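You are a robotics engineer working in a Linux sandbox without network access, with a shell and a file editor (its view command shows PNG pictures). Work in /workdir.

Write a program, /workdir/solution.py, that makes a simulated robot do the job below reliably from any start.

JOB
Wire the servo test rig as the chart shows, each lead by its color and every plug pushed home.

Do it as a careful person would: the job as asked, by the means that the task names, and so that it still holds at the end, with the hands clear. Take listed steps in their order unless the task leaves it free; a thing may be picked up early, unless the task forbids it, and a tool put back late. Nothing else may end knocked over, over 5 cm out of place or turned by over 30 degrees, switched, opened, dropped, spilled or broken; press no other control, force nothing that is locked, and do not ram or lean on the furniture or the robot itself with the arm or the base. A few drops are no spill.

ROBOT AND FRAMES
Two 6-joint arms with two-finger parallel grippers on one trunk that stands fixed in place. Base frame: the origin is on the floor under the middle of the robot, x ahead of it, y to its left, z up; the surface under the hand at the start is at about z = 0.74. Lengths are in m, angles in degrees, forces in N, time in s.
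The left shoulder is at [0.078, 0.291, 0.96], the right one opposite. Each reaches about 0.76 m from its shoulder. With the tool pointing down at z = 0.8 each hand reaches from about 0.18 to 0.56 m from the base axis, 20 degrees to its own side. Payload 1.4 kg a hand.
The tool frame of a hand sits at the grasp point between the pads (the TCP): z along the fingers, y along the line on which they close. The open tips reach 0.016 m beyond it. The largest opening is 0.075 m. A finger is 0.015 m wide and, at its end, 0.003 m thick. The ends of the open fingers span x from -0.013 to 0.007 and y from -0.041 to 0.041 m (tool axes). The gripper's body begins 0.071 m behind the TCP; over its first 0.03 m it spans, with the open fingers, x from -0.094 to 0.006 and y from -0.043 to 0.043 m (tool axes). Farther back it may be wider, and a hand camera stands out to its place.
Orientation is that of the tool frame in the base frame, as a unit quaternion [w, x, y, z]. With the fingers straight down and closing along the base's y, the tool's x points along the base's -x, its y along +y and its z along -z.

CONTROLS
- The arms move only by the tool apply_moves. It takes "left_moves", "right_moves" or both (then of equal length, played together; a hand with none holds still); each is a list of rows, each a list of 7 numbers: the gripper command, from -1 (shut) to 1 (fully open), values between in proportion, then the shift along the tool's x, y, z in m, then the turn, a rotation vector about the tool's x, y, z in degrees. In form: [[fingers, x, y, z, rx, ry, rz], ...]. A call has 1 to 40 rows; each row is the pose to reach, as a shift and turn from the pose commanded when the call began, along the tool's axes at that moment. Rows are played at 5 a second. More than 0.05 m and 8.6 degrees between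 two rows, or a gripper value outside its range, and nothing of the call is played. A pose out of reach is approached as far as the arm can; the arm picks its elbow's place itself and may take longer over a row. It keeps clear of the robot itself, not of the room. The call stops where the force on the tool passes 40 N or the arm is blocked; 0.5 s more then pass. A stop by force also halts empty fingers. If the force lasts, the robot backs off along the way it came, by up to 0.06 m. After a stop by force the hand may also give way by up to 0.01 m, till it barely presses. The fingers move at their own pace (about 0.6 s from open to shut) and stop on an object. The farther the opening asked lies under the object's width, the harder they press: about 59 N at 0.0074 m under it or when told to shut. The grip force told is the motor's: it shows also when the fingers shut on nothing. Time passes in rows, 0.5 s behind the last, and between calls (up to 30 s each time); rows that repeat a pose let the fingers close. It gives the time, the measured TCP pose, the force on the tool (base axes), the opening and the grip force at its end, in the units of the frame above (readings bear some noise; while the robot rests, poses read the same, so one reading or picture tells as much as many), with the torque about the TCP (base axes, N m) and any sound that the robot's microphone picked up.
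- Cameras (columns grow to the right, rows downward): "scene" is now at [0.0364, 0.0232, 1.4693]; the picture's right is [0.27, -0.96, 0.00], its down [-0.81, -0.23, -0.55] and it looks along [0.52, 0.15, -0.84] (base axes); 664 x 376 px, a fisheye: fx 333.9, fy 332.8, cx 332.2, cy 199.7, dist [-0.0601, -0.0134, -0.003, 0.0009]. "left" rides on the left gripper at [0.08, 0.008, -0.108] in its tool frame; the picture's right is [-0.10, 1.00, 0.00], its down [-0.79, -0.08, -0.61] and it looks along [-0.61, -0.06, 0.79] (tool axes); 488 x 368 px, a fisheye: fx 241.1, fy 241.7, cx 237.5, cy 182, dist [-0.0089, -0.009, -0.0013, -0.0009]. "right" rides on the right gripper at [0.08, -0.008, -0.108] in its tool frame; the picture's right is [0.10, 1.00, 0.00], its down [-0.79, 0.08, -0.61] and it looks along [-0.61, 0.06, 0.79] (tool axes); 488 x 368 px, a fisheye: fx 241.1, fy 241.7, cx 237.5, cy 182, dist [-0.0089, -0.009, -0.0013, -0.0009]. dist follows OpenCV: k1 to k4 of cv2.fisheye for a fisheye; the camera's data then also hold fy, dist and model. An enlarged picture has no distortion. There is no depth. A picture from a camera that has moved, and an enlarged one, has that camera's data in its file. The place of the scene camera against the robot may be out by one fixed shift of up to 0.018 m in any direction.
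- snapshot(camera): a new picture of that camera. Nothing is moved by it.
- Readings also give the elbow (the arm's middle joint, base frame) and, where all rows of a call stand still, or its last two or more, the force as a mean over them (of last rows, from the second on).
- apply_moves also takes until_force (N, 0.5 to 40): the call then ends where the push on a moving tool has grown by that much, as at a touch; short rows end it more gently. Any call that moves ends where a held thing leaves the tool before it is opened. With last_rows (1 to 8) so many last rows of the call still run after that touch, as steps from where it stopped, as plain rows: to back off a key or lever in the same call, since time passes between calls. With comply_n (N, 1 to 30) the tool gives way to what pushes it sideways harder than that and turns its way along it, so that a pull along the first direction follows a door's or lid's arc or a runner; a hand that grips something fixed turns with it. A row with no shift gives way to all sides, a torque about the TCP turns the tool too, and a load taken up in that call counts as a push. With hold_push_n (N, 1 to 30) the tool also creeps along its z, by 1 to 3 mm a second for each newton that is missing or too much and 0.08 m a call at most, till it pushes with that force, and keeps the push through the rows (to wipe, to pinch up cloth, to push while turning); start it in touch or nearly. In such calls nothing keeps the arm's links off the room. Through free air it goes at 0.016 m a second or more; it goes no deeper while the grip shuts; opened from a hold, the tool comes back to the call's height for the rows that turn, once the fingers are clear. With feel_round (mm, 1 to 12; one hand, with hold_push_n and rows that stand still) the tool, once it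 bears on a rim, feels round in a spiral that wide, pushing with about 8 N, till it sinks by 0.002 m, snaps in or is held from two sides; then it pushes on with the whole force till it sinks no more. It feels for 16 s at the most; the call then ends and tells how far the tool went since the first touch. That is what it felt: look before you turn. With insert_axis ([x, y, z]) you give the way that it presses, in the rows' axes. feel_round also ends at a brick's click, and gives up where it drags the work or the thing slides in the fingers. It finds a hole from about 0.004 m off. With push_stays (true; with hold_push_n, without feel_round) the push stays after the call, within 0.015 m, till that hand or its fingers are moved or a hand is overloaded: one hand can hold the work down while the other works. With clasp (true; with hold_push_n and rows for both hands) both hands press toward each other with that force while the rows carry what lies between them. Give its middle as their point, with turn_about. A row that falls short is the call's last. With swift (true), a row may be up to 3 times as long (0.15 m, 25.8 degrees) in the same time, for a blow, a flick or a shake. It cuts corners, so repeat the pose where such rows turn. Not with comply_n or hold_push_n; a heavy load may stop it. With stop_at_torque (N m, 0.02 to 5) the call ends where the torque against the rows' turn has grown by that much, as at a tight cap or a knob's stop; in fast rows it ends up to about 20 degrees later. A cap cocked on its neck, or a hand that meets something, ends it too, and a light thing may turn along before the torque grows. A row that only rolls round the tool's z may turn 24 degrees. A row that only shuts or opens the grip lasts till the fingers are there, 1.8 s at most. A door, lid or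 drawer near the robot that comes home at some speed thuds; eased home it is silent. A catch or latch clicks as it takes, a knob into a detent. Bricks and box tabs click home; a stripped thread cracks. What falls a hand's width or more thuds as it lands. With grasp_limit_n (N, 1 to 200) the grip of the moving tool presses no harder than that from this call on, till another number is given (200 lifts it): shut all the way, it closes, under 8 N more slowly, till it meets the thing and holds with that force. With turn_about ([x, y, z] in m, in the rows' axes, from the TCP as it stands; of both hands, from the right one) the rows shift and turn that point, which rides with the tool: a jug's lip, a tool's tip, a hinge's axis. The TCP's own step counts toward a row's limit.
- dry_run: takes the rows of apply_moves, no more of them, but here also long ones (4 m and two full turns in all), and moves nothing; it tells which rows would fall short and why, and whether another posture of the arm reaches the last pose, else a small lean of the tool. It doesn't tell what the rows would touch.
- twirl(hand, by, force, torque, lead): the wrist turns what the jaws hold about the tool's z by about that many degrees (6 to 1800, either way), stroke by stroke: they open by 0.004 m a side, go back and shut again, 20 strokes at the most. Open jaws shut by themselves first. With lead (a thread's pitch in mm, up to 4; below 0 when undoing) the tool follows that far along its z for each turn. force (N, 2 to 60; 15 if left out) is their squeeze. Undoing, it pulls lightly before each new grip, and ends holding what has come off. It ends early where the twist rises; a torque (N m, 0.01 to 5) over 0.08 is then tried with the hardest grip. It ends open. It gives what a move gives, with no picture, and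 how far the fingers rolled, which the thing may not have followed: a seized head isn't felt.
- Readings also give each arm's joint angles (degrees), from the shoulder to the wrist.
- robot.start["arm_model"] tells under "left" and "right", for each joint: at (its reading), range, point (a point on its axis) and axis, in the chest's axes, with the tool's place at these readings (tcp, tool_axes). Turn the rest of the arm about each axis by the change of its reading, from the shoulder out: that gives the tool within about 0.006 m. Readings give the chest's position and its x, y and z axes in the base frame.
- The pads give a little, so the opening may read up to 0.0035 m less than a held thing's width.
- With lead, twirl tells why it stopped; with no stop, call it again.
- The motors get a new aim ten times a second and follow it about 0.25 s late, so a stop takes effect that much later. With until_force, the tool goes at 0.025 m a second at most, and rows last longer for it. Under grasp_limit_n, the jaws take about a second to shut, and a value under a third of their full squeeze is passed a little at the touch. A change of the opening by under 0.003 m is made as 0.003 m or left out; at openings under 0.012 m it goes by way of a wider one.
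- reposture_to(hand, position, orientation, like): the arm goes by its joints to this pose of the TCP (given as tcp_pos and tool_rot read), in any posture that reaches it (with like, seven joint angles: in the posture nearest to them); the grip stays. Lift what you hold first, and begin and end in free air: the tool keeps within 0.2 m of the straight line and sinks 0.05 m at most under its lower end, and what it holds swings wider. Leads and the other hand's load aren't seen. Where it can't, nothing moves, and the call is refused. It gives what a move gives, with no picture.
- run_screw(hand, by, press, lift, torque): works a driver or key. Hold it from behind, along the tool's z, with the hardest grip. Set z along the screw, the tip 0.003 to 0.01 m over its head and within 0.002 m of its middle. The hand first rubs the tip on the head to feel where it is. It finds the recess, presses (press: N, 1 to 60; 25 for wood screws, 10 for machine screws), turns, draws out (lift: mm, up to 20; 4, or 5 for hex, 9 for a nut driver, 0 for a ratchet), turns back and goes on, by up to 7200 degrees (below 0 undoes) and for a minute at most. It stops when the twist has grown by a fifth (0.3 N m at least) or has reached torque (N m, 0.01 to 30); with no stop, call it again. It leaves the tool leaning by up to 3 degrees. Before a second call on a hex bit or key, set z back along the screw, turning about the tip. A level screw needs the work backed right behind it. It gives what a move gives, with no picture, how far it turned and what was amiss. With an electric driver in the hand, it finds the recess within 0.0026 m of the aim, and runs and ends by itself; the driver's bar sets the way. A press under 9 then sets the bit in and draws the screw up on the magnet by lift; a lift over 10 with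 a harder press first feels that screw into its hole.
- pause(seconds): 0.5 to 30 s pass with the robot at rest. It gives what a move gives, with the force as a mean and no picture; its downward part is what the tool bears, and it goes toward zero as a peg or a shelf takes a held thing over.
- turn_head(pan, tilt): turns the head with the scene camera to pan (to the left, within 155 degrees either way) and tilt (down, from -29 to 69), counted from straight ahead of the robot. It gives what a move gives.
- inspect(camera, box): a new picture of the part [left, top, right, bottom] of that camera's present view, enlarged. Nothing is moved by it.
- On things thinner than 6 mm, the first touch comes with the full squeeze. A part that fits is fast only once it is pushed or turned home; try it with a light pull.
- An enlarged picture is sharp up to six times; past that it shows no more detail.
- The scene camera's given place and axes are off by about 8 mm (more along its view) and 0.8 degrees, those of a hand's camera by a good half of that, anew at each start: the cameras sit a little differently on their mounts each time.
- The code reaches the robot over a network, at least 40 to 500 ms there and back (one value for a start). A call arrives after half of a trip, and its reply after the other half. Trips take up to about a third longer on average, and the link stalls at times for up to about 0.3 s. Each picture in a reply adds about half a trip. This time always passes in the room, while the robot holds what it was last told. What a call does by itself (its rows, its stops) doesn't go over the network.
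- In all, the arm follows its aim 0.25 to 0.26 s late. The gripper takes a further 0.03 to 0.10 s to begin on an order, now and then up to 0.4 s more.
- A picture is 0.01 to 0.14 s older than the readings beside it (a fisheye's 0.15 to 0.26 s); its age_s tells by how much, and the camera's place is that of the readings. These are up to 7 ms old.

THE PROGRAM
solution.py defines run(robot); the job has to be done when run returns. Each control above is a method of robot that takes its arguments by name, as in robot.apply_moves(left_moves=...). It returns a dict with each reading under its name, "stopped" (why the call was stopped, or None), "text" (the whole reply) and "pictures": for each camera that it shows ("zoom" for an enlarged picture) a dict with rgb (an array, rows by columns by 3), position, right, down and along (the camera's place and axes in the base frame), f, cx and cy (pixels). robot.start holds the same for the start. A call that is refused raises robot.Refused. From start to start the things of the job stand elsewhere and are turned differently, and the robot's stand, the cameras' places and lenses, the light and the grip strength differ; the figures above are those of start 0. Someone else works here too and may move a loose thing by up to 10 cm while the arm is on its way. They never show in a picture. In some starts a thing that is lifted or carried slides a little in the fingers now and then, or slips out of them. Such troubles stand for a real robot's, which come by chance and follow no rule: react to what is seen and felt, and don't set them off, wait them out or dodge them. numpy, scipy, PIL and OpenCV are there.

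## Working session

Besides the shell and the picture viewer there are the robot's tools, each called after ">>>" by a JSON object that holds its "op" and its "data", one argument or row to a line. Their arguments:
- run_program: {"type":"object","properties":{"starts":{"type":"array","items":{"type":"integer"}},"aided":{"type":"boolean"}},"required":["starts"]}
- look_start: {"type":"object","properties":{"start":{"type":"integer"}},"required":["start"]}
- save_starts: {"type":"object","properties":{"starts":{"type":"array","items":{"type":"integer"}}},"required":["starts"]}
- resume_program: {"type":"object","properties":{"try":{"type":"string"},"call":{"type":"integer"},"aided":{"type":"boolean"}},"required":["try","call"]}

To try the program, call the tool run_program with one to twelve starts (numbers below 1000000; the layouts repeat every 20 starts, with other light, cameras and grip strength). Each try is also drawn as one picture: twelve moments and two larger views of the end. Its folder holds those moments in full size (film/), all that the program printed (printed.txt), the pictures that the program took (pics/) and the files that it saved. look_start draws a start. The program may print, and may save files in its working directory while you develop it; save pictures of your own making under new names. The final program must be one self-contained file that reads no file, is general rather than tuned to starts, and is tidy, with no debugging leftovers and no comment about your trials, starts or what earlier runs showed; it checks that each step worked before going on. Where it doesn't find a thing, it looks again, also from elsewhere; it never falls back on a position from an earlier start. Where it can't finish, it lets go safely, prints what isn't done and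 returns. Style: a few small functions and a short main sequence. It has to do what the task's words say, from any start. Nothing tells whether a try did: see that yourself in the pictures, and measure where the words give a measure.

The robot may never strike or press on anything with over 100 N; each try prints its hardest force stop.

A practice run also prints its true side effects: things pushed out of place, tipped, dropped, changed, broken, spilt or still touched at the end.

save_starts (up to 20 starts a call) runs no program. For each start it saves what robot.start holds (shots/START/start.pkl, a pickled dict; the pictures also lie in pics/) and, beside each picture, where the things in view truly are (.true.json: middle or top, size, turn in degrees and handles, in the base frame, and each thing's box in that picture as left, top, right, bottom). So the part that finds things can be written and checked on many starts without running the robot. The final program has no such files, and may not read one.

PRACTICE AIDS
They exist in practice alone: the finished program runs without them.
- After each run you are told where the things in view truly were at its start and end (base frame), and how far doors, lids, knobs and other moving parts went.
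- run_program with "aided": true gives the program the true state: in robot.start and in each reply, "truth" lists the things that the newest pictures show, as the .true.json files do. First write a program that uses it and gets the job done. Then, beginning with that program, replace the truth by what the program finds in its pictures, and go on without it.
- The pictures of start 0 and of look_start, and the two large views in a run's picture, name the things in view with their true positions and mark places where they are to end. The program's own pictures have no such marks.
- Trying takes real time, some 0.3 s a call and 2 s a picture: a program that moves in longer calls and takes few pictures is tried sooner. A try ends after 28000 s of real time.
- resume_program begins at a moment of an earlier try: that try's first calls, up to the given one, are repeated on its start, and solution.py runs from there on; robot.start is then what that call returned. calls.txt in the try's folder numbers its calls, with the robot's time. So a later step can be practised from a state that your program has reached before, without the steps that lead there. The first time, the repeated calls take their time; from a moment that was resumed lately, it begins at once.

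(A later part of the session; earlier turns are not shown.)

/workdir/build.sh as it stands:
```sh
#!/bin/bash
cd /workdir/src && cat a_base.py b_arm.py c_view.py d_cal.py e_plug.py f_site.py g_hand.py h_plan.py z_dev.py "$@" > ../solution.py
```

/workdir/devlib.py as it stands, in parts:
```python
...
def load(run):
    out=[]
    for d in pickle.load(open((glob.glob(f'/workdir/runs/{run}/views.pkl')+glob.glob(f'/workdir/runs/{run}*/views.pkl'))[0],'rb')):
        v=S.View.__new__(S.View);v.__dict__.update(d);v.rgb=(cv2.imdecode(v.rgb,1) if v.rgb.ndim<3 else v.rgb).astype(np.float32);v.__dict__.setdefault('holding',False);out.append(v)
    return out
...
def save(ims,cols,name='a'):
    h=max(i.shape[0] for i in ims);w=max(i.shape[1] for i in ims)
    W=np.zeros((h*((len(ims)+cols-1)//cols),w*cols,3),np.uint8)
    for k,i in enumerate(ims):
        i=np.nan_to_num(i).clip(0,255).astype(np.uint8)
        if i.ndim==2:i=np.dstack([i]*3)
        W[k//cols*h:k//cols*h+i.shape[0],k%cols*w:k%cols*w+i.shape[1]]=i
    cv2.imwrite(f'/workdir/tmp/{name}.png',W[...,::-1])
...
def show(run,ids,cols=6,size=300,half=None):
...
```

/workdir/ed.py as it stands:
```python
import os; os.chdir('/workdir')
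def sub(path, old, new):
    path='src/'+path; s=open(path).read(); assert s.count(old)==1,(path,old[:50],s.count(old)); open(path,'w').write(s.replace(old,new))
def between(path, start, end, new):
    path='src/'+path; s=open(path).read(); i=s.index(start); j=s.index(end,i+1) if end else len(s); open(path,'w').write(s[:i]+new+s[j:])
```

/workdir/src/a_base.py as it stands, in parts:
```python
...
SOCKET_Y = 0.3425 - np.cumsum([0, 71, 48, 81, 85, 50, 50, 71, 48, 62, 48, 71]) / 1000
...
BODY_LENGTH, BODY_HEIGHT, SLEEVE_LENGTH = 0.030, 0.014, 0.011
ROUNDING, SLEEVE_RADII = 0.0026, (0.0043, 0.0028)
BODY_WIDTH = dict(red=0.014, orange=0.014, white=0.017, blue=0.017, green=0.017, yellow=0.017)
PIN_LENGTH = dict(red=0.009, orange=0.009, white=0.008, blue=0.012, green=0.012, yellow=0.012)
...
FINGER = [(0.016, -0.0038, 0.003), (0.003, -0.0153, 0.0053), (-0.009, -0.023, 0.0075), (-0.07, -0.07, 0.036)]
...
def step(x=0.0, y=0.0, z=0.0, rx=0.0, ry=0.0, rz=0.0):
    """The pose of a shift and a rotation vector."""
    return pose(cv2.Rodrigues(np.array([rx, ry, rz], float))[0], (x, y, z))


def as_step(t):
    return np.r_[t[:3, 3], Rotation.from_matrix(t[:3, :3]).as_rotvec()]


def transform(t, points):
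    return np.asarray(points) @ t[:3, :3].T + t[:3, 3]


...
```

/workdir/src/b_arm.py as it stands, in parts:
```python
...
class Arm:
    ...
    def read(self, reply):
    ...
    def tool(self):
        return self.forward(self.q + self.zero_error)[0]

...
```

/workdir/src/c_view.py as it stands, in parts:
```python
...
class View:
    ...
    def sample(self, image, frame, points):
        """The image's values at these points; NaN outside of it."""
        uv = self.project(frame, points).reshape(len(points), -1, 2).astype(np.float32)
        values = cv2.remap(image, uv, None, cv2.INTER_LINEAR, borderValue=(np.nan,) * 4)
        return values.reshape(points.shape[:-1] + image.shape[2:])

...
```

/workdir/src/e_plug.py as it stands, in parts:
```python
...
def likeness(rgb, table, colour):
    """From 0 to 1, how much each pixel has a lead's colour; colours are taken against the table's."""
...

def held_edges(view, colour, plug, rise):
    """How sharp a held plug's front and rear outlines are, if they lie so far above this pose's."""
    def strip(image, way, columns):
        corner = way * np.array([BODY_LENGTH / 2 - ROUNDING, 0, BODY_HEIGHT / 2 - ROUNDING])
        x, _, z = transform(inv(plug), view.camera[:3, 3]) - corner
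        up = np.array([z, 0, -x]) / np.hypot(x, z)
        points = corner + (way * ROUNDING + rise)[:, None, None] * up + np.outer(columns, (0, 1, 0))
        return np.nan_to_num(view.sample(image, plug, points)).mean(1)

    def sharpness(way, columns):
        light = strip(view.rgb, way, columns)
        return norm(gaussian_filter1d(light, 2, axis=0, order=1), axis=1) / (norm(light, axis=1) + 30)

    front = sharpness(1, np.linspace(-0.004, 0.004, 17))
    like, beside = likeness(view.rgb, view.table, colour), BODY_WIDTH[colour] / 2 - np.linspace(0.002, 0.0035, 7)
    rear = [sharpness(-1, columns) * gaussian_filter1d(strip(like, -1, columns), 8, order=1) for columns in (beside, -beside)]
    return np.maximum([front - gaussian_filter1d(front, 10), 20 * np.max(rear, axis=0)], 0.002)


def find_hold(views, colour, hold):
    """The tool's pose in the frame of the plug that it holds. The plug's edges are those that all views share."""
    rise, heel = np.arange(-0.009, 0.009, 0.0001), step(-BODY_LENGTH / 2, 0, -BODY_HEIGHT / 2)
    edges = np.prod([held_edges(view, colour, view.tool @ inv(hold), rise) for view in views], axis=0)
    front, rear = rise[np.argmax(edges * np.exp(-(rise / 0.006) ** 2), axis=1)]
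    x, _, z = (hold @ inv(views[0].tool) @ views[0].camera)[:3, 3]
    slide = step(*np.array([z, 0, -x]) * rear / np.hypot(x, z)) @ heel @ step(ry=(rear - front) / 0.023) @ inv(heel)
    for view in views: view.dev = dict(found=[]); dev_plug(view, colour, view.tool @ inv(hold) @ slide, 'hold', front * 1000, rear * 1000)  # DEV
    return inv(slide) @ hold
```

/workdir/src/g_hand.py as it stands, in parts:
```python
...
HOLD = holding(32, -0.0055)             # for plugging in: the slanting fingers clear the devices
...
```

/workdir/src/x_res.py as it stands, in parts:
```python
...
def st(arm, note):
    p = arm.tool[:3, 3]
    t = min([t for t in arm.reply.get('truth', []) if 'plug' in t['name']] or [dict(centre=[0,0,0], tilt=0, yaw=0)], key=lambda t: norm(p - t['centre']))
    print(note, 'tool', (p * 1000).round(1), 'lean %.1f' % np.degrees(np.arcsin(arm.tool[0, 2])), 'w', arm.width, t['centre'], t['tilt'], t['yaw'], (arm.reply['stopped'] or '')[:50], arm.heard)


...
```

View /workdir/runs/021_start11/film.png

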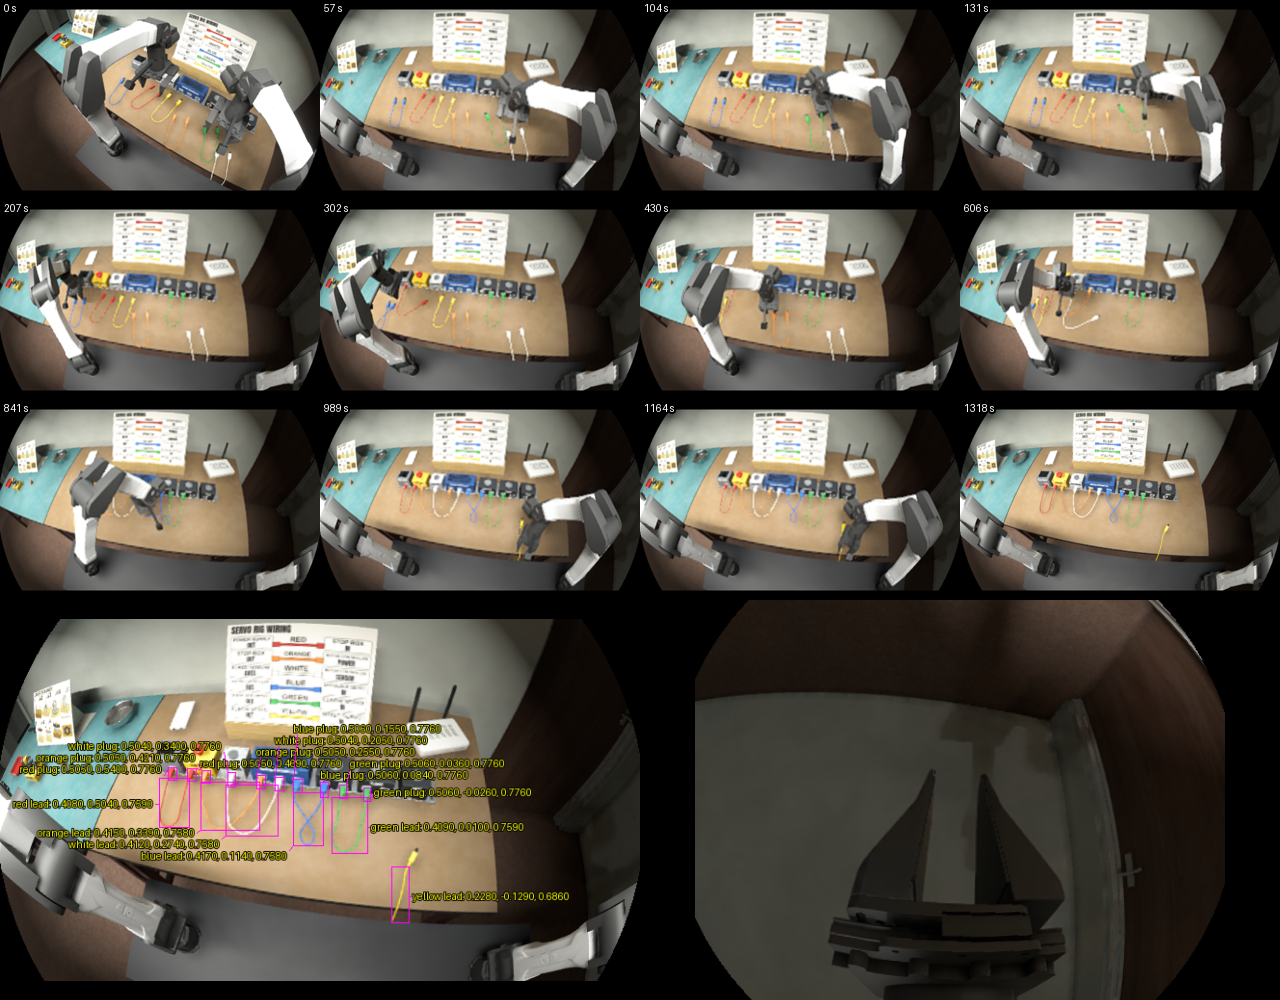

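```bash
cd /workdir && cat res.py; python3 res.py 021 | cut -c1-170
```

```text
import sys,re,glob
for f in sorted(glob.glob('runs/%s*/log.txt'%sys.argv[1])):
    k=f.split('start')[1].split('/')[0]; out=''; L=open(f).read().split('\n'); first=True
    for i,l in enumerate(L):
        if l.startswith(('WIRE','PRESS')): first=True
        if 'RESULT' in l:
            w=l.replace('[',' ').replace(']',' ').split()
            aim=list(map(float,w[7:9])); end=list(map(float,w[10:13]))
            if first: out+='\n %s %s %s%s:'%(k,w[1][0],w[2][:3],w[3]); first=False
            out+=' %s(%.1f %.1f|%.1f %.1f %.1f)'%('OK' if w[5]=='True' else 'x',*aim,*end)
    print(out,end='')
print()

 10 r gre8: x(-0.1 0.7|-3.5 0.1 2.2) x(0.1 2.2|-3.4 0.1 2.2)
 10 r gre8: x(1.2 -5.7|-6.5 0.9 -5.4)
 10 r gre8: x(0.8 -4.2|-8.0 0.5 -3.9)
 10 r gre9: OK(0.4 0.2|-0.8 0.1 0.6)
 10 l red1: OK(0.5 1.0|0.3 0.1 0.1)
 10 l red0: OK(0.6 1.2|1.5 -0.1 1.7)
 10 l ora2: OK(-0.0 -0.4|1.4 0.7 -0.1)
 10 l ora4: OK(0.3 1.1|1.5 0.3 0.3)
 10 r blu7: OK(-0.4 1.1|1.7 -0.3 0.2)
 10 r blu6: x(0.0 -0.2|-2.9 -0.1 1.9) x(-0.1 1.9|-2.9 -0.1 1.9)
 10 l blu6: OK(-0.6 0.8|-0.2 0.1 1.8)
 10 l whi3: OK(0.6 0.8|1.7 0.4 0.7)
 10 l whi5: OK(0.0 1.1|0.7 0.2 0.1)
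 10 r yel11: x(0.4 0.8|-12.5 1.0 -0.8) OK(0.5 0.6|1.4 -0.3 0.5)
 11 r gre9: OK(-0.4 -0.6|0.1 -0.1 0.1)
 11 l gre8: OK(0.1 0.7|0.9 0.3 0.3)
 11 l red0: OK(0.5 0.6|-0.5 0.5 0.9)
 11 l red1: OK(-0.2 0.9|0.4 0.2 0.1)
 11 l ora2: OK(0.2 0.1|-0.1 0.0 0.0)
 11 l ora4: OK(-0.1 0.1|-0.6 0.3 0.6)
 11 l whi3: OK(0.4 -0.3|1.7 -0.5 1.2)
 11 l whi5: OK(-0.5 0.3|0.9 -0.3 -0.1)
 11 l blu7: OK(0.1 1.0|1.1 -0.1 -0.2)
 11 l blu6: OK(-0.1 -0.3|0.9 0.0 0.1)
 12 r gre9: OK(0.5 0.9|1.1 -0.2 0.5)
 12 r gre8: OK(0.8 0.2|1.2 -0.4 0.1)
 12 l red0: OK(0.6 0.4|-0.2 0.4 0.4)
 12 l red1: OK(0.5 0.1|0.4 0.2 0.5)
 12 l ora2: OK(0.5 0.7|-0.0 -0.0 0.2)
 12 l ora4: OK(0.5 0.9|-0.2 0.4 0.4)
 12 l whi3: OK(-0.3 -0.3|1.2 -0.1 1.5)
 12 l red1: x(0.5 0.1|0.5 0.4 0.3)
 12 l ora2: x(-0.2 -0.2|0.6 -0.1 -0.5)
 12 l red1: x(0.8 0.4|1.9 0.4 0.7)
 12 l ora2: x(0.2 -0.5|0.9 0.3 -0.6)
 12 l gre8: OK(0.1 -0.4|1.2 0.0 0.0)
 12 r yel11: x(0.2 -0.1|-11.1 0.1 0.8) x(-0.2 1.4|-5.4 -0.9 3.1) x(-0.9 3.1|-5.9 -1.1 3.3)
 13 l red0: OK(-0.5 0.3|0.4 0.1 0.2)
 13 l red1: OK(0.2 0.4|0.5 -0.2 0.3)
 13 r yel11: OK(-0.5 0.8|0.9 -0.9 0.1)
 13 r yel10: OK(0.3 0.3|1.2 -0.0 0.2)
 13 r gre9: OK(0.2 0.7|1.1 -0.6 0.4)
 13 r gre8: OK(0.5 -0.0|0.8 -0.5 0.1)
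 13 l whi3: OK(-0.6 1.4|1.4 -0.1 1.1)
 13 l whi5: OK(0.2 0.6|1.1 -0.1 -0.2)
 13 l ora2: OK(0.4 -0.0|0.6 -0.5 0.3)
 13 l ora4: OK(0.2 0.6|0.5 -0.5 0.0)
 13 r blu7: OK(-0.4 0.2|0.9 -0.2 1.6)
 13 r blu6: OK(-0.0 0.6|1.2 0.0 0.1)
 8 r gre9: OK(-0.2 0.9|1.1 -0.2 -0.2)
 8 r gre8: OK(0.6 -0.5|1.2 -0.5 -0.2)
 8 l red0: OK(0.1 0.6|0.8 0.3 0.1)
 8 l red1: OK(0.4 0.5|0.3 -0.0 0.1)
 8 l ora2: OK(0.4 -0.3|0.2 -0.2 -0.2)
 8 l ora4: OK(0.6 0.5|0.4 -0.0 0.4)
 8 l whi3: OK(0.6 0.8|1.1 -0.2 0.9)
 8 l whi5: OK(0.8 0.3|1.0 0.1 -0.2)
 8 l blu7: x(-0.5 0.9|-3.3 -0.3 1.9) x(-0.3 1.9|-3.1 -0.3 1.9)
 8 l blu7: OK(-0.8 0.7|-3.3 -0.7 0.1)
 8 l blu6: x(0.2 -0.3|-9.3 0.1 -0.4) x(0.2 0.1|-12.1 0.5 -0.8) OK(-0.4 2.2|1.1 -0.1 4.4)
 8 r yel11: x(-0.1 1.1|-5.3 -0.2 2.0) x(-0.2 2.0|-5.2 -0.3 1.9)
 8 r yel11: OK(-0.4 -0.1|-0.6 -2.9 2.2)
 8 r yel10: OK(0.2 -0.1|1.2 -0.4 -0.1)
 9 r gre9: OK(0.0 -0.1|1.1 -0.1 0.1)
 9 r gre8: OK(-0.6 -0.2|1.1 -0.1 0.1)
 9 l red0: OK(-0.1 1.0|-0.4 -0.2 0.3)
 9 l red1: OK(0.3 -0.2|0.4 -0.1 0.1)
 9 l ora2: OK(-0.2 0.3|0.6 -0.5 -0.0)
 9 l ora4: OK(0.7 -0.1|-0.3 0.1 0.3)
 9 l blu7: OK(0.6 1.0|1.3 -0.0 0.1)
 9 l blu6: x(-0.6 0.3|-1.2 -0.4 1.4) x(-0.4 1.4|-1.1 -0.3 1.4)
 9 l blu6: OK(-1.3 0.1|-0.3 -1.0 0.2)
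 9 r yel11: OK(-0.7 1.1|0.8 -0.3 1.9)
 9 r yel10: OK(0.3 0.5|1.2 -0.1 0.2)
 9 l whi5: OK(-0.3 0.6|0.6 -0.1 0.0)
 9 l whi3: OK(-0.1 -0.0|3.4 -1.2 2.4)
```

```bash
cd /workdir && awk '/^STEP/{p=($5>=8 && $5<=24)} p' runs/021_start10/log.txt | grep -v "rig fit\|find0\|seats" | cut -c1-200 | head -70; cat > tmp/s.py <<'E'
from devlib import *
show('021_start10',list(range(14,34)),cols=7,size=230)
E
./py tmp/s.py
```

```text
STEP t 64.1 view 11 wired []
WIRE green [ -71. -165.] -> 8 right bearing 23
   chosen #14 green score 0.91 share 0.00 [ 450.62 -115.59  744.78] [1.1  0.02] -20.1
   pick miss 0 [-1.47  0.99  4.41 -0.18 -0.48  1.23]
   pick miss 1 [ 1.83  0.29 -0.09  0.15  3.48  0.92]
   width 0.016
   hold #17 green score 2.50 share 1.80 [ 385.75 -110.76  800.97] [ 0.47 16.71] 15.5
   hold #18 green score 2.50 share 1.80 [ 408.41 -113.23  799.83] [-0.3  22.44] 13.8
   hold [ 1.44  0.   -1.87  0.    5.13  0.  ] 0.016
   line [ 0.04 -0.14  0.27 -0.14  0.34  0.08] hit [0.87 7.72]
   swung to [-0.05  0.87  7.72]
   tip [-1.23  1.59  6.4 ]
   FELT right green [-1.23  1.59  6.4 ]
   line [-0.11  0.12 -0.47  0.32 -0.06 -0.09] hit [0.88 0.06]
   line [ 0.07  0.1  -0.11  0.35  0.23  0.06] hit [0.12 0.6 ]
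   tip [-4.33 -2.08 -1.11]
   swung to [ 0.01 -0.06  0.73]
   !! right 129.8 ['stopped in row 15 (right hand): the arm was blocked; the commanded pose is now the measured one']
   pressed 26 [10.36 -0.57  3.77] 
   tip [8.55 0.06 2.17]
   RESULT right green 8 26 False aim [-0.06  0.73] end [-3.45  0.06  2.17]
   !! right 134.2 ['stopped in row 16 (right hand): the arm was blocked; the commanded pose is now the measured one']
   pressed 32 [10.37 -0.39  3.52] 
   tip [8.62 0.06 2.19]
   RESULT right green 8 32 False aim [0.06 2.17] end [-3.38  0.06  2.19]
```

View /workdir/tmp/a.png

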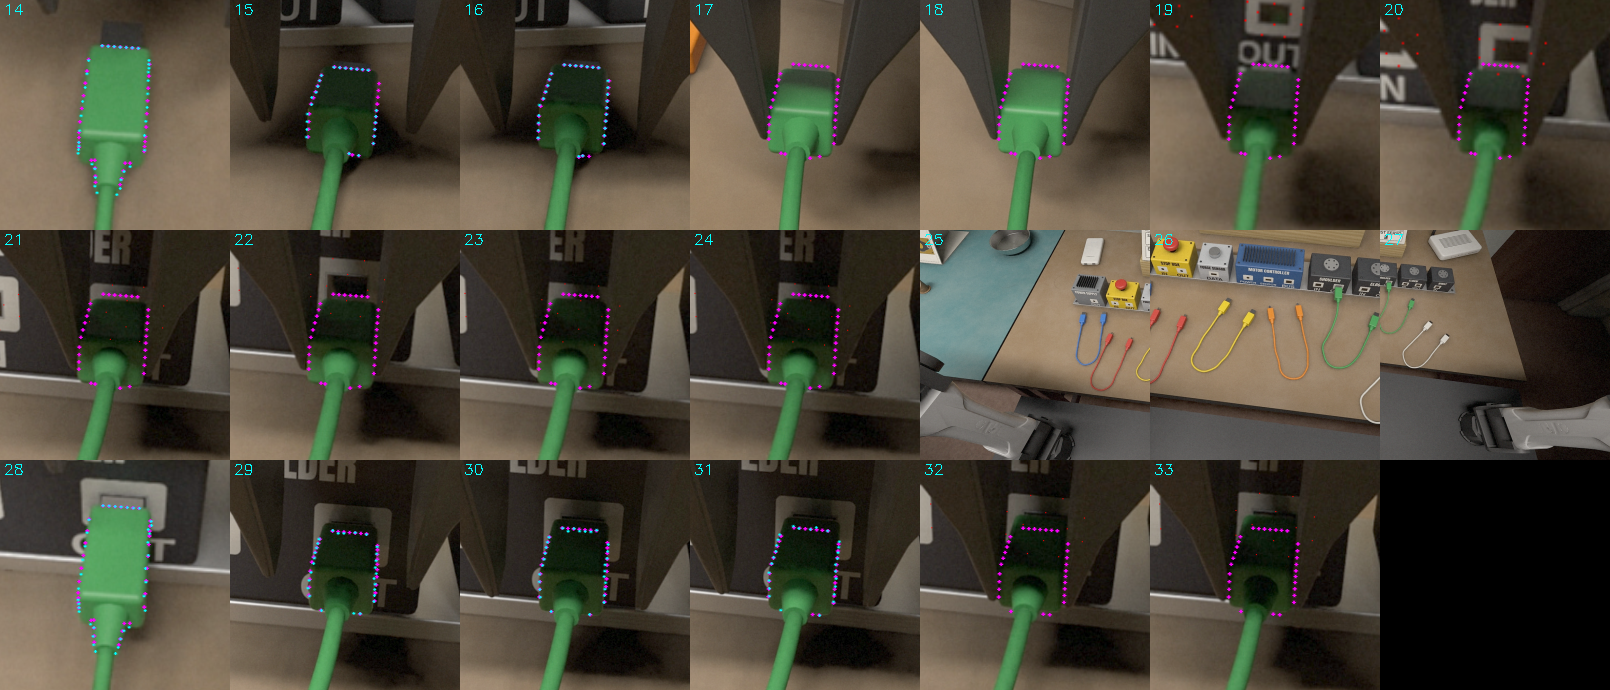

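```bash
cd /workdir && cat > tmp/s.py <<'E'
from devlib import *
import re
for k in (8,9,10,11,12,13):
    V=load(f'021_start{k}'); L=open(f'runs/021_start{k}/log.txt').read().split('\n')
    n=None; hold=None; felt=None; blocked=False
    for l in L:
        m=re.match(r'\s+rig fit (\d+) (\d+)',l)
        if m: n=int(m.group(1)); cnt=m.group(2)
        if l.startswith('   hold ['): hold=l[8:].split(']')[0]+']'
        if l.startswith('PRESS'): hold='PRESS'; felt=''
        if 'FELT' in l: felt=l[l.index('['):]
        if 'swung' in l or 'RESULT' in l and 0: blocked=False
        if 'blocked' in l: blocked=re.search(r'row (\d+)',l).group(1)
        if 'RESULT' in l:
            w=l.split(); s=int(w[3])
            if s>=6:
                v=V[n]; t=inv(v.seen@step(y=SOCKET_Y[s]))@v.tool
                lean=np.degrees(np.arctan2(t[0,2],-t[2,2])); p=as_step(inv(v.seen)@v.plug)[3:]*57.3
                pts=transform(t,[(f[1],0,f[0]) for f in FINGER])*1000
                print(k,n,w[1][0],w[2][:3],s,w[4],w[5][0],'blk',blocked,'tcp',(t[:3,3]*1000).round(1),'lean %.1f'%lean,'rpy',p.round(1),'fr',pts[1:3][:,[0,2]].ravel().round(0),'hold',' '.join(hold.split()),cnt)
            blocked=False
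E
./py tmp/s.py | sed 's/  */ /g'
```

```text
8 29 r gre 9 26 T blk False tcp [-31. -0.3 13.9] lean 32.8 rpy [ 0.3 -0.4 -0.1] fr [-16. 20. -17. 34.] hold [-1.27 0. 0.02 0. -0.43 0. ] 23
8 43 r gre 8 26 T blk False tcp [-29. -0.2 13.5] lean 33.5 rpy [ 0. -0.3 -0.5] fr [-15. 19. -15. 34.] hold [ 0.49 0. -0.16 0. -1.15 0. ] 15
8 167 l blu 7 26 F blk False tcp [-31.4 -0.4 16.3] lean 27.2 rpy [0.5 0.4 0. ] fr [-16. 21. -15. 35.] hold [ 0.04 0. -1.03 0. 4.35 0. ] 10
8 168 l blu 7 32 F blk 16 tcp [-31.3 -0.4 16.1] lean 27.5 rpy [0.3 0.1 0.1] fr [-16. 21. -15. 35.] hold [ 0.04 0. -1.03 0. 4.35 0. ] 10
8 177 l blu 7 30 T blk 18 tcp [-34.3 -0.5 12.8] lean 36.2 rpy [ 0.9 0.1 -0.5] fr [-20. 19. -21. 34.] hold PRESS 11
8 191 l blu 6 26 F blk 15 tcp [-40.7 0.2 15.1] lean 30.1 rpy [ 0.6 0.6 -0.2] fr [-26. 20. -25. 34.] hold [-1.64 0. 0.25 0. 1.24 0. ] 10
8 199 l blu 6 26 F blk 15 tcp [-43.1 0.6 14.9] lean 29.0 rpy [ 0.7 0.8 -0.3] fr [-28. 20. -27. 34.] hold [-2.72 0.1 0.61 0. 2.23 0. ] 8
8 207 l blu 6 26 T blk False tcp [-30.4 0.1 19.1] lean 30.2 rpy [ 0.2 -0.9 -0.2] fr [-16. 24. -15. 38.] hold [-2.69 0.11 0.62 0. 2.73 0. ] 7
8 227 r yel 11 26 F blk 15 tcp [-35.9 -0.1 16.4] lean 28.0 rpy [-0.1 1.2 -0.1] fr [-21. 21. -20. 35.] hold [-1.94 0. -1.31 0. 2.79 0. ] 9
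8 228 r yel 11 32 F blk 14 tcp [-35.9 -0.7 16.2] lean 28.3 rpy [-0.1 0.9 0.5] fr [-21. 21. -20. 35.] hold [-1.94 0. -1.31 0. 2.79 0. ] 9
8 237 r yel 11 30 T blk 16 tcp [-31.6 -2.8 14.8] lean 34.1 rpy [-0.6 -1.3 0. ] fr [-17. 21. -18. 35.] hold PRESS 0
8 250 r yel 10 26 T blk False tcp [-31.6 -0.2 14. ] lean 33.1 rpy [-0.2 -0.7 -0.3] fr [-17. 20. -17. 34.] hold [-1.64 0. 0.07 0. -0.41 0. ] 7
9 23 r gre 9 26 T blk False tcp [-30.1 -0. 14.2] lean 33.7 rpy [ 0.3 -0.5 -0.2] fr [-16. 20. -16. 34.] hold [ 0.02 0. 0.08 0. -1.28 0. ] 23
9 37 r gre 8 26 T blk False tcp [-28.1 -0.2 12.8] lean 32.5 rpy [ 0.6 -0.6 -0.1] fr [-14. 18. -14. 33.] hold [ 0.58 0. -1.19 0. 0.09 0. ] 15
9 137 l blu 7 26 T blk False tcp [-28. -0.1 13.9] lean 31.9 rpy [-0.2 -0.4 0.2] fr [-13. 19. -13. 34.] hold [-0.39 0. 0.06 0. 0.51 0. ] 8
9 151 l blu 6 26 F blk False tcp [-29.9 -0.3 13.6] lean 30.6 rpy [ 0.5 -0.2 -0.2] fr [-15. 19. -15. 33.] hold [-0.19 0. -1.94 0. 1.62 0. ] 15
9 152 l blu 6 32 F blk 16 tcp [-29.8 -0.3 13.4] lean 30.9 rpy [ 0.3 -0.5 -0.2] fr [-15. 19. -15. 33.] hold [-0.19 0. -1.94 0. 1.62 0. ] 15
9 160 l blu 6 30 T blk 17 tcp [-34.1 -0.9 14.1] lean 36.4 rpy [ 0.5 -1. -0.3] fr [-20. 21. -21. 35.] hold PRESS 16
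9 187 r yel 11 26 T blk 15 tcp [-34.1 -0.3 18.1] lean 29.8 rpy [ 0.3 -1.4 -0.2] fr [-19. 23. -19. 37.] hold [-2.35 0. 0.8 0. 3.65 0. ] 8
9 201 r yel 10 26 T blk False tcp [-30.9 -0.1 13.7] lean 33.7 rpy [ 0.3 -0.6 -0.3] fr [-17. 20. -17. 34.] hold [ 0.45 0. -0.84 0. -1.16 0. ] 7
10 23 r gre 8 26 F blk 15 tcp [-31.1 -0.2 15.6] lean 27.5 rpy [-0.3 -0.6 0.4] fr [-16. 20. -15. 34.] hold [ 1.44 0. -1.87 0. 5.13 0. ] 23
10 24 r gre 8 32 F blk 16 tcp [-31. -0.2 15.6] lean 27.6 rpy [-0.2 -0.7 0.3] fr [-16. 20. -15. 34.] hold [ 1.44 0. -1.87 0. 5.13 0. ] 23
10 33 r gre 8 30 F blk 16 tcp [-37.1 0.5 9.6] lean 30.5 rpy [-0.1 1.4 0.6] fr [-22. 15. -22. 29.] hold PRESS 22
10 41 r gre 8 30 F blk 15 tcp [-38.8 0.3 10.3] lean 30.0 rpy [-0.4 1.3 0.4] fr [-24. 15. -23. 30.] hold PRESS 21
10 62 r gre 9 26 T blk False tcp [-28.5 -0.1 12.4] lean 32.6 rpy [-0.1 -0.4 0.3] fr [-14. 18. -14. 32.] hold [ 0.62 0. -1.59 0. -0.21 0. ] 16
10 175 r blu 7 26 T blk False tcp [-30.1 -0.8 12.2] lean 32.5 rpy [ 0.2 -1.3 0.5] fr [-16. 18. -16. 32.] hold [-0.91 0. -1.89 0. 0.8 0. ] 10
10 188 r blu 6 26 F blk False tcp [-32.8 -0.2 17.6] lean 28.9 rpy [-0.2 0. 0.2] fr [-18. 22. -17. 37.] hold [-0.05 0. 0.26 0. 3.07 0. ] 14
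10 189 r blu 6 32 F blk 17 tcp [-32.9 -0.3 17.3] lean 29.4 rpy [-0. -0.4 0.2] fr [-18. 22. -17. 36.] hold [-0.05 0. 0.26 0. 3.07 0. ] 16
10 213 l blu 6 26 T blk False tcp [-29. 0.1 15.9] lean 29.1 rpy [ 0.4 -0.4 -0. ] fr [-14. 21. -13. 35.] hold [ 0.34 0. -0.8 0. 3.23 0. ] 14
10 269 r yel 11 26 F blk 14 tcp [-44.3 0.4 14.5] lean 29.0 rpy [-0.1 1.1 0.8] fr [-29. 19. -29. 34.] hold [-1.66 0. -0.7 0. 1.91 0. ] 13
10 277 r yel 11 26 T blk 15 tcp [-32. -0.4 14. ] lean 33.5 rpy [-0.1 -1.6 0.1] fr [-18. 20. -18. 34.] hold [-3.72 -0.08 0.7 0. 0.16 0. ] 8
11 24 r gre 9 26 T blk False tcp [-30. -0.1 14.7] lean 31.8 rpy [-0.1 -0.1 -0.1] fr [-15. 20. -15. 34.] hold [ 0.82 0. -0.18 0. 0.34 0. ] 22
11 38 l gre 8 26 T blk False tcp [-29.5 0.1 14.8] lean 32.7 rpy [ 0. -0. 0.1] fr [-15. 21. -15. 35.] hold [-2.19 0. 1.11 0. -0.65 0. ] 16
11 156 l blu 7 26 T blk False tcp [-29.4 -0. 14.1] lean 34.0 rpy [-0.4 -0.5 0.1] fr [-15. 20. -15. 34.] hold [ 0.67 0. 0.47 0. -1.5 0. ] 8
11 177 l blu 6 26 T blk False tcp [-31.6 0.3 16.4] lean 33.5 rpy [-0.4 -0.7 -0. ] fr [-17. 22. -17. 37.] hold [ 0.19 0. 1.76 0. -0.85 0. ] 7
12 24 r gre 9 26 T blk False tcp [-30.9 -0.3 13.9] lean 32.5 rpy [ 0. -0.7 -0. ] fr [-16. 20. -16. 34.] hold [-0.59 0. -0.93 0. 0.16 0. ] 22
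12 39 r gre 8 26 T blk False tcp [-30.4 -0.5 15.6] lean 31.9 rpy [-0.1 -0.5 0. ] fr [-16. 21. -16. 35.] hold [-0.1 0. 0.64 0. 0.6 0. ] 16
12 211 l gre 8 26 T blk False tcp [-33.2 0.1 11.8] lean 37.7 rpy [-0.3 -0.6 0.1] fr [-19. 19. -21. 33.] hold [-1.47 0. -1.2 0. -5.05 0. ] 16
12 231 r yel 11 26 F blk 14 tcp [-37. -0.5 15.6] lean 27.4 rpy [0.1 1.3 0.6] fr [-22. 20. -21. 34.] hold [ 4.74 0. -2.12 0. 3.27 0. ] 10
12 238 r yel 11 26 F blk 15 tcp [-31.7 -1.1 17.3] lean 27.6 rpy [-0.1 -0.6 0.1] fr [-17. 22. -16. 36.] hold [ 2.32 -0.12 -0.93 0. 5.01 0. ] 7
12 239 r yel 11 32 F blk 15 tcp [-32.2 -1.4 17.7] lean 27.3 rpy [-0. -0.3 0.2] fr [-17. 22. -16. 36.] hold [ 2.32 -0.12 -0.93 0. 5.01 0. ] 8
13 83 r yel 11 26 T blk 15 tcp [-32.1 -0.8 15.6] lean 32.5 rpy [-0.1 -1.2 -0.1] fr [-18. 21. -17. 36.] hold [-1.03 0. 1.12 0. 0.75 0. ] 9
13 104 r yel 10 26 T blk 15 tcp [-31. -0.3 13.8] lean 34.8 rpy [-0.1 -1.5 0.2] fr [-17. 20. -17. 34.] hold [ 0.54 0. -0.03 0. -1.26 0. ] 15
13 130 r gre 9 26 T blk 15 tcp [-30.6 -0.6 12.8] lean 33.6 rpy [ 0.2 -1.3 -0.2] fr [-16. 19. -16. 33.] hold [ 0.35 0. -1.51 0. -0.38 0. ] 15
13 146 r gre 8 26 T blk 15 tcp [-30.6 -0.3 13.4] lean 31.2 rpy [ 0.2 -1.2 -0.4] fr [-16. 19. -16. 33.] hold [-1.47 0. -0.74 0. 1.99 0. ] 14
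13 244 r blu 7 26 T blk 15 tcp [-29.1 -0.4 14.7] lean 29.6 rpy [ 0. -1.1 0.1] fr [-14. 20. -14. 34.] hold [ 0.66 0. -1.9 0. 3.53 0. ] 12
13 257 r blu 6 26 T blk False tcp [-29.9 -0.1 15. ] lean 33.7 rpy [ 0.3 -0.7 -0.1] fr [-16. 21. -16. 35.] hold [ 2.09 0. 0.23 0. -0.96 0. ] 7
```

```bash
cd /workdir && cat > tmp/s.py <<'E'
from devlib import *
ims=[]
for k in (8,9,10,11,12,13):
    V=load(f'021_start{k}')
    H=[v for v in V if getattr(v,'kind','')=='hold']
    for a,b in zip(H[::2],H[1::2]):
        if a.colour in ('red','orange'): continue
        hold=inv(a.plug)@a.tool; d=as_step(hold@inv(HOLD))*U
        row=[]
        for v in (a,b):
            plug=v.tool@inv(hold)
            corner=np.array([BODY_LENGTH / 2 - ROUNDING, 0, BODY_HEIGHT / 2 - ROUNDING])
            x,_,z=transform(inv(plug),v.camera[:3,3])-corner
            up=np.array([z,0,-x])/np.hypot(x,z)
            rise=np.arange(0.005,-0.005,-0.0001)
            pts=corner+(ROUNDING+rise)[:,None,None]*up+np.outer(np.linspace(0.009,-0.009,60),(0,1,0))
            im=np.nan_to_num(v.sample(v.rgb,plug,pts)); im=255*(im/im.max())**0.7
            im[50,:4]=(255,0,255); row.append(im)
        im=np.ascontiguousarray(np.hstack(row+[np.zeros((100,4,3))]).astype(np.uint8))
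        cv2.putText(im,'%d/%d %.1f'%(k,a.n,d[4]),(1,96),0,0.4,(255,255,255),1); ims.append(im)
print(np.degrees(np.arctan2(z,-x)),np.hypot(x,z))
save(ims,12)
E
./py tmp/s.py
```

```text
20.97664102553001 0.16730451628656814
```

View /workdir/tmp/a.png

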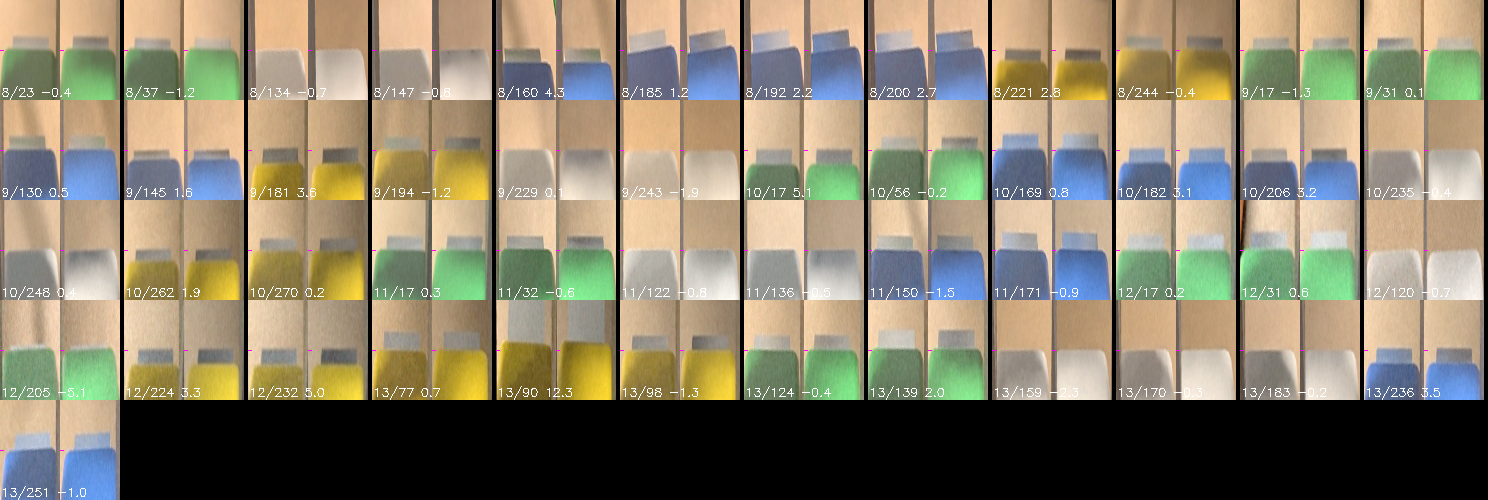

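```bash
cd /workdir && cp -r src old/src4
cat > tmp/e.py <<'E'
from ed import *
between('e_plug.py','def held_edges','def find_hold','''def held_edges(view, colour, plug, rise):
    """How sharp a held plug's front and rear outlines are, if they lie so far above this pose's."""
    def edge(way, columns):
        corner = way * np.array([BODY_LENGTH / 2 - ROUNDING, 0, BODY_HEIGHT / 2 - ROUNDING])
        x, _, z = transform(inv(plug), view.camera[:3, 3]) - corner
        up = np.array([z, 0, -x]) / np.hypot(x, z)
        points = corner + (way * ROUNDING + rise)[:, None, None] * up + np.outer(columns, (0, 1, 0))
        light = np.nan_to_num(view.sample(view.rgb, plug, points)).mean(1)
        like = np.nan_to_num(view.sample(likeness(view.rgb, view.table, colour), plug, points)).mean(1)
        sharp = norm(gaussian_filter1d(light, 2, axis=0, order=1), axis=1) / (norm(light, axis=1) + 30)
        return sharp, -way * gaussian_filter1d(like, 5 if way > 0 else 8, order=1)

    sharp, coloured = edge(1, np.linspace(-0.004, 0.004, 17))
    front = (sharp - gaussian_filter1d(sharp, 10)) * (0.3 + 25 * np.maximum(coloured, 0))       # not the pin's grey tip
    beside = BODY_WIDTH[colour] / 2 - np.linspace(0.002, 0.0035, 7)
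    rear = [np.multiply(*edge(-1, columns)) for columns in (beside, -beside)]
    return np.maximum([front, 20 * np.max(rear, axis=0)], 0.001)


''')
E
./py tmp/e.py && ./build.sh && cat > tmp/s.py <<'E'
from devlib import *
S.dev_plug=lambda *a:None
ims=[]
for r,k in [('021',k) for k in (8,9,10,11,12,13)]+[('020',k) for k in range(8)]:
    try: V=load(f'{r}_start{k}')
    except Exception: continue
    H=[v for v in V if getattr(v,'kind','')=='hold']
    for a,b in zip(H[::2],H[1::2]):
        if r=='020' and a.colour in ('red','orange'): continue
        hold=S.find_hold([a,b],a.colour,HOLD); d=as_step(hold@inv(HOLD))*U
        row=[]
        for v in (a,):
            plug=v.tool@inv(hold)
            corner=np.array([BODY_LENGTH / 2 - ROUNDING, 0, BODY_HEIGHT / 2 - ROUNDING])
            x,_,z=transform(inv(plug),v.camera[:3,3])-corner
            up=np.array([z,0,-x])/np.hypot(x,z)
            rise=np.arange(0.004,-0.004,-0.0001)
            pts=corner+(ROUNDING+rise)[:,None,None]*up+np.outer(np.linspace(0.009,-0.009,76),(0,1,0))
            im=np.nan_to_num(v.sample(v.rgb,plug,pts)); im=255*(im/im.max())**0.7
            im[40,:10]=(255,0,255); im[40,-10:]=(255,0,255);row.append(im)
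        im=np.ascontiguousarray(np.hstack(row+[np.zeros((80,3,3))]).astype(np.uint8))
        cv2.putText(im,'%d/%d'%(k,a.n),(1,64),0,0.35,(255,255,255),1); cv2.putText(im,'%.1f'%(d[4]),(1,77),0,0.4,(255,255,255),1); ims.append(im)
save(ims,18)
E
./py tmp/s.py
```

```text
(no output)
```

View /workdir/tmp/a.png

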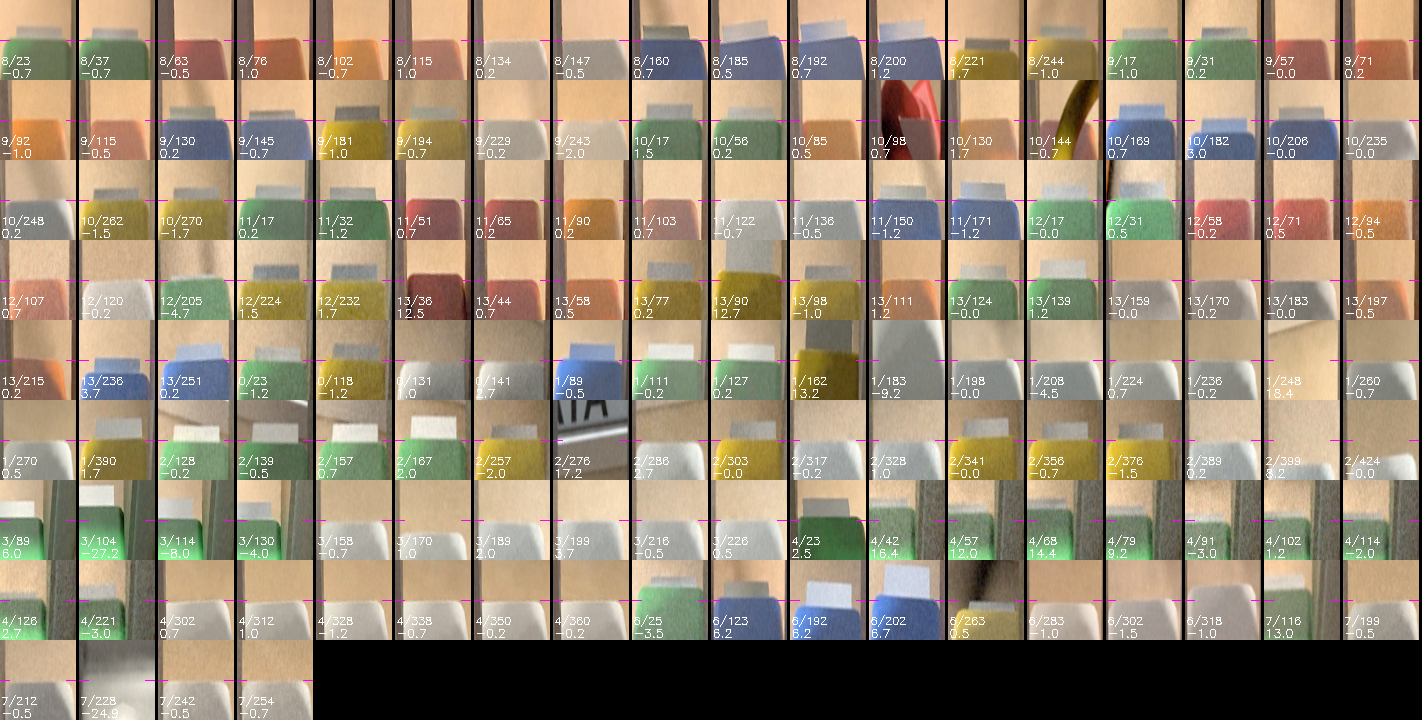

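```bash
cd /workdir && cat > tmp/e.py <<'E'
from ed import *
sub('e_plug.py','''    front = (sharp - gaussian_filter1d(sharp, 10)) * (0.3 + 25 * np.maximum(coloured, 0))       # not the pin's grey tip
''','''    front = np.maximum(sharp - gaussian_filter1d(sharp, 10), 0) * (0.3 + 25 * np.maximum(coloured, 0))
    if PIN_LENGTH[colour] > 0.01:                # the tip of a long pin shows just above the body's edge
        front *= 0.3 + 2 * maximum_filter(np.roll(front, -13), 7) / front.max()
''')
E
./py tmp/e.py && ./build.sh && sed -i "s/+\[('020',k) for k in range(8)\]/+[('020',k) for k in (0,1,2,5,6,7)]/; s/if r=='020' and a.colour in ('red','orange')/if a.colour in ('red','orange','white')/" tmp/s.py && ./py tmp/s.py
```

```text
(no output)
```

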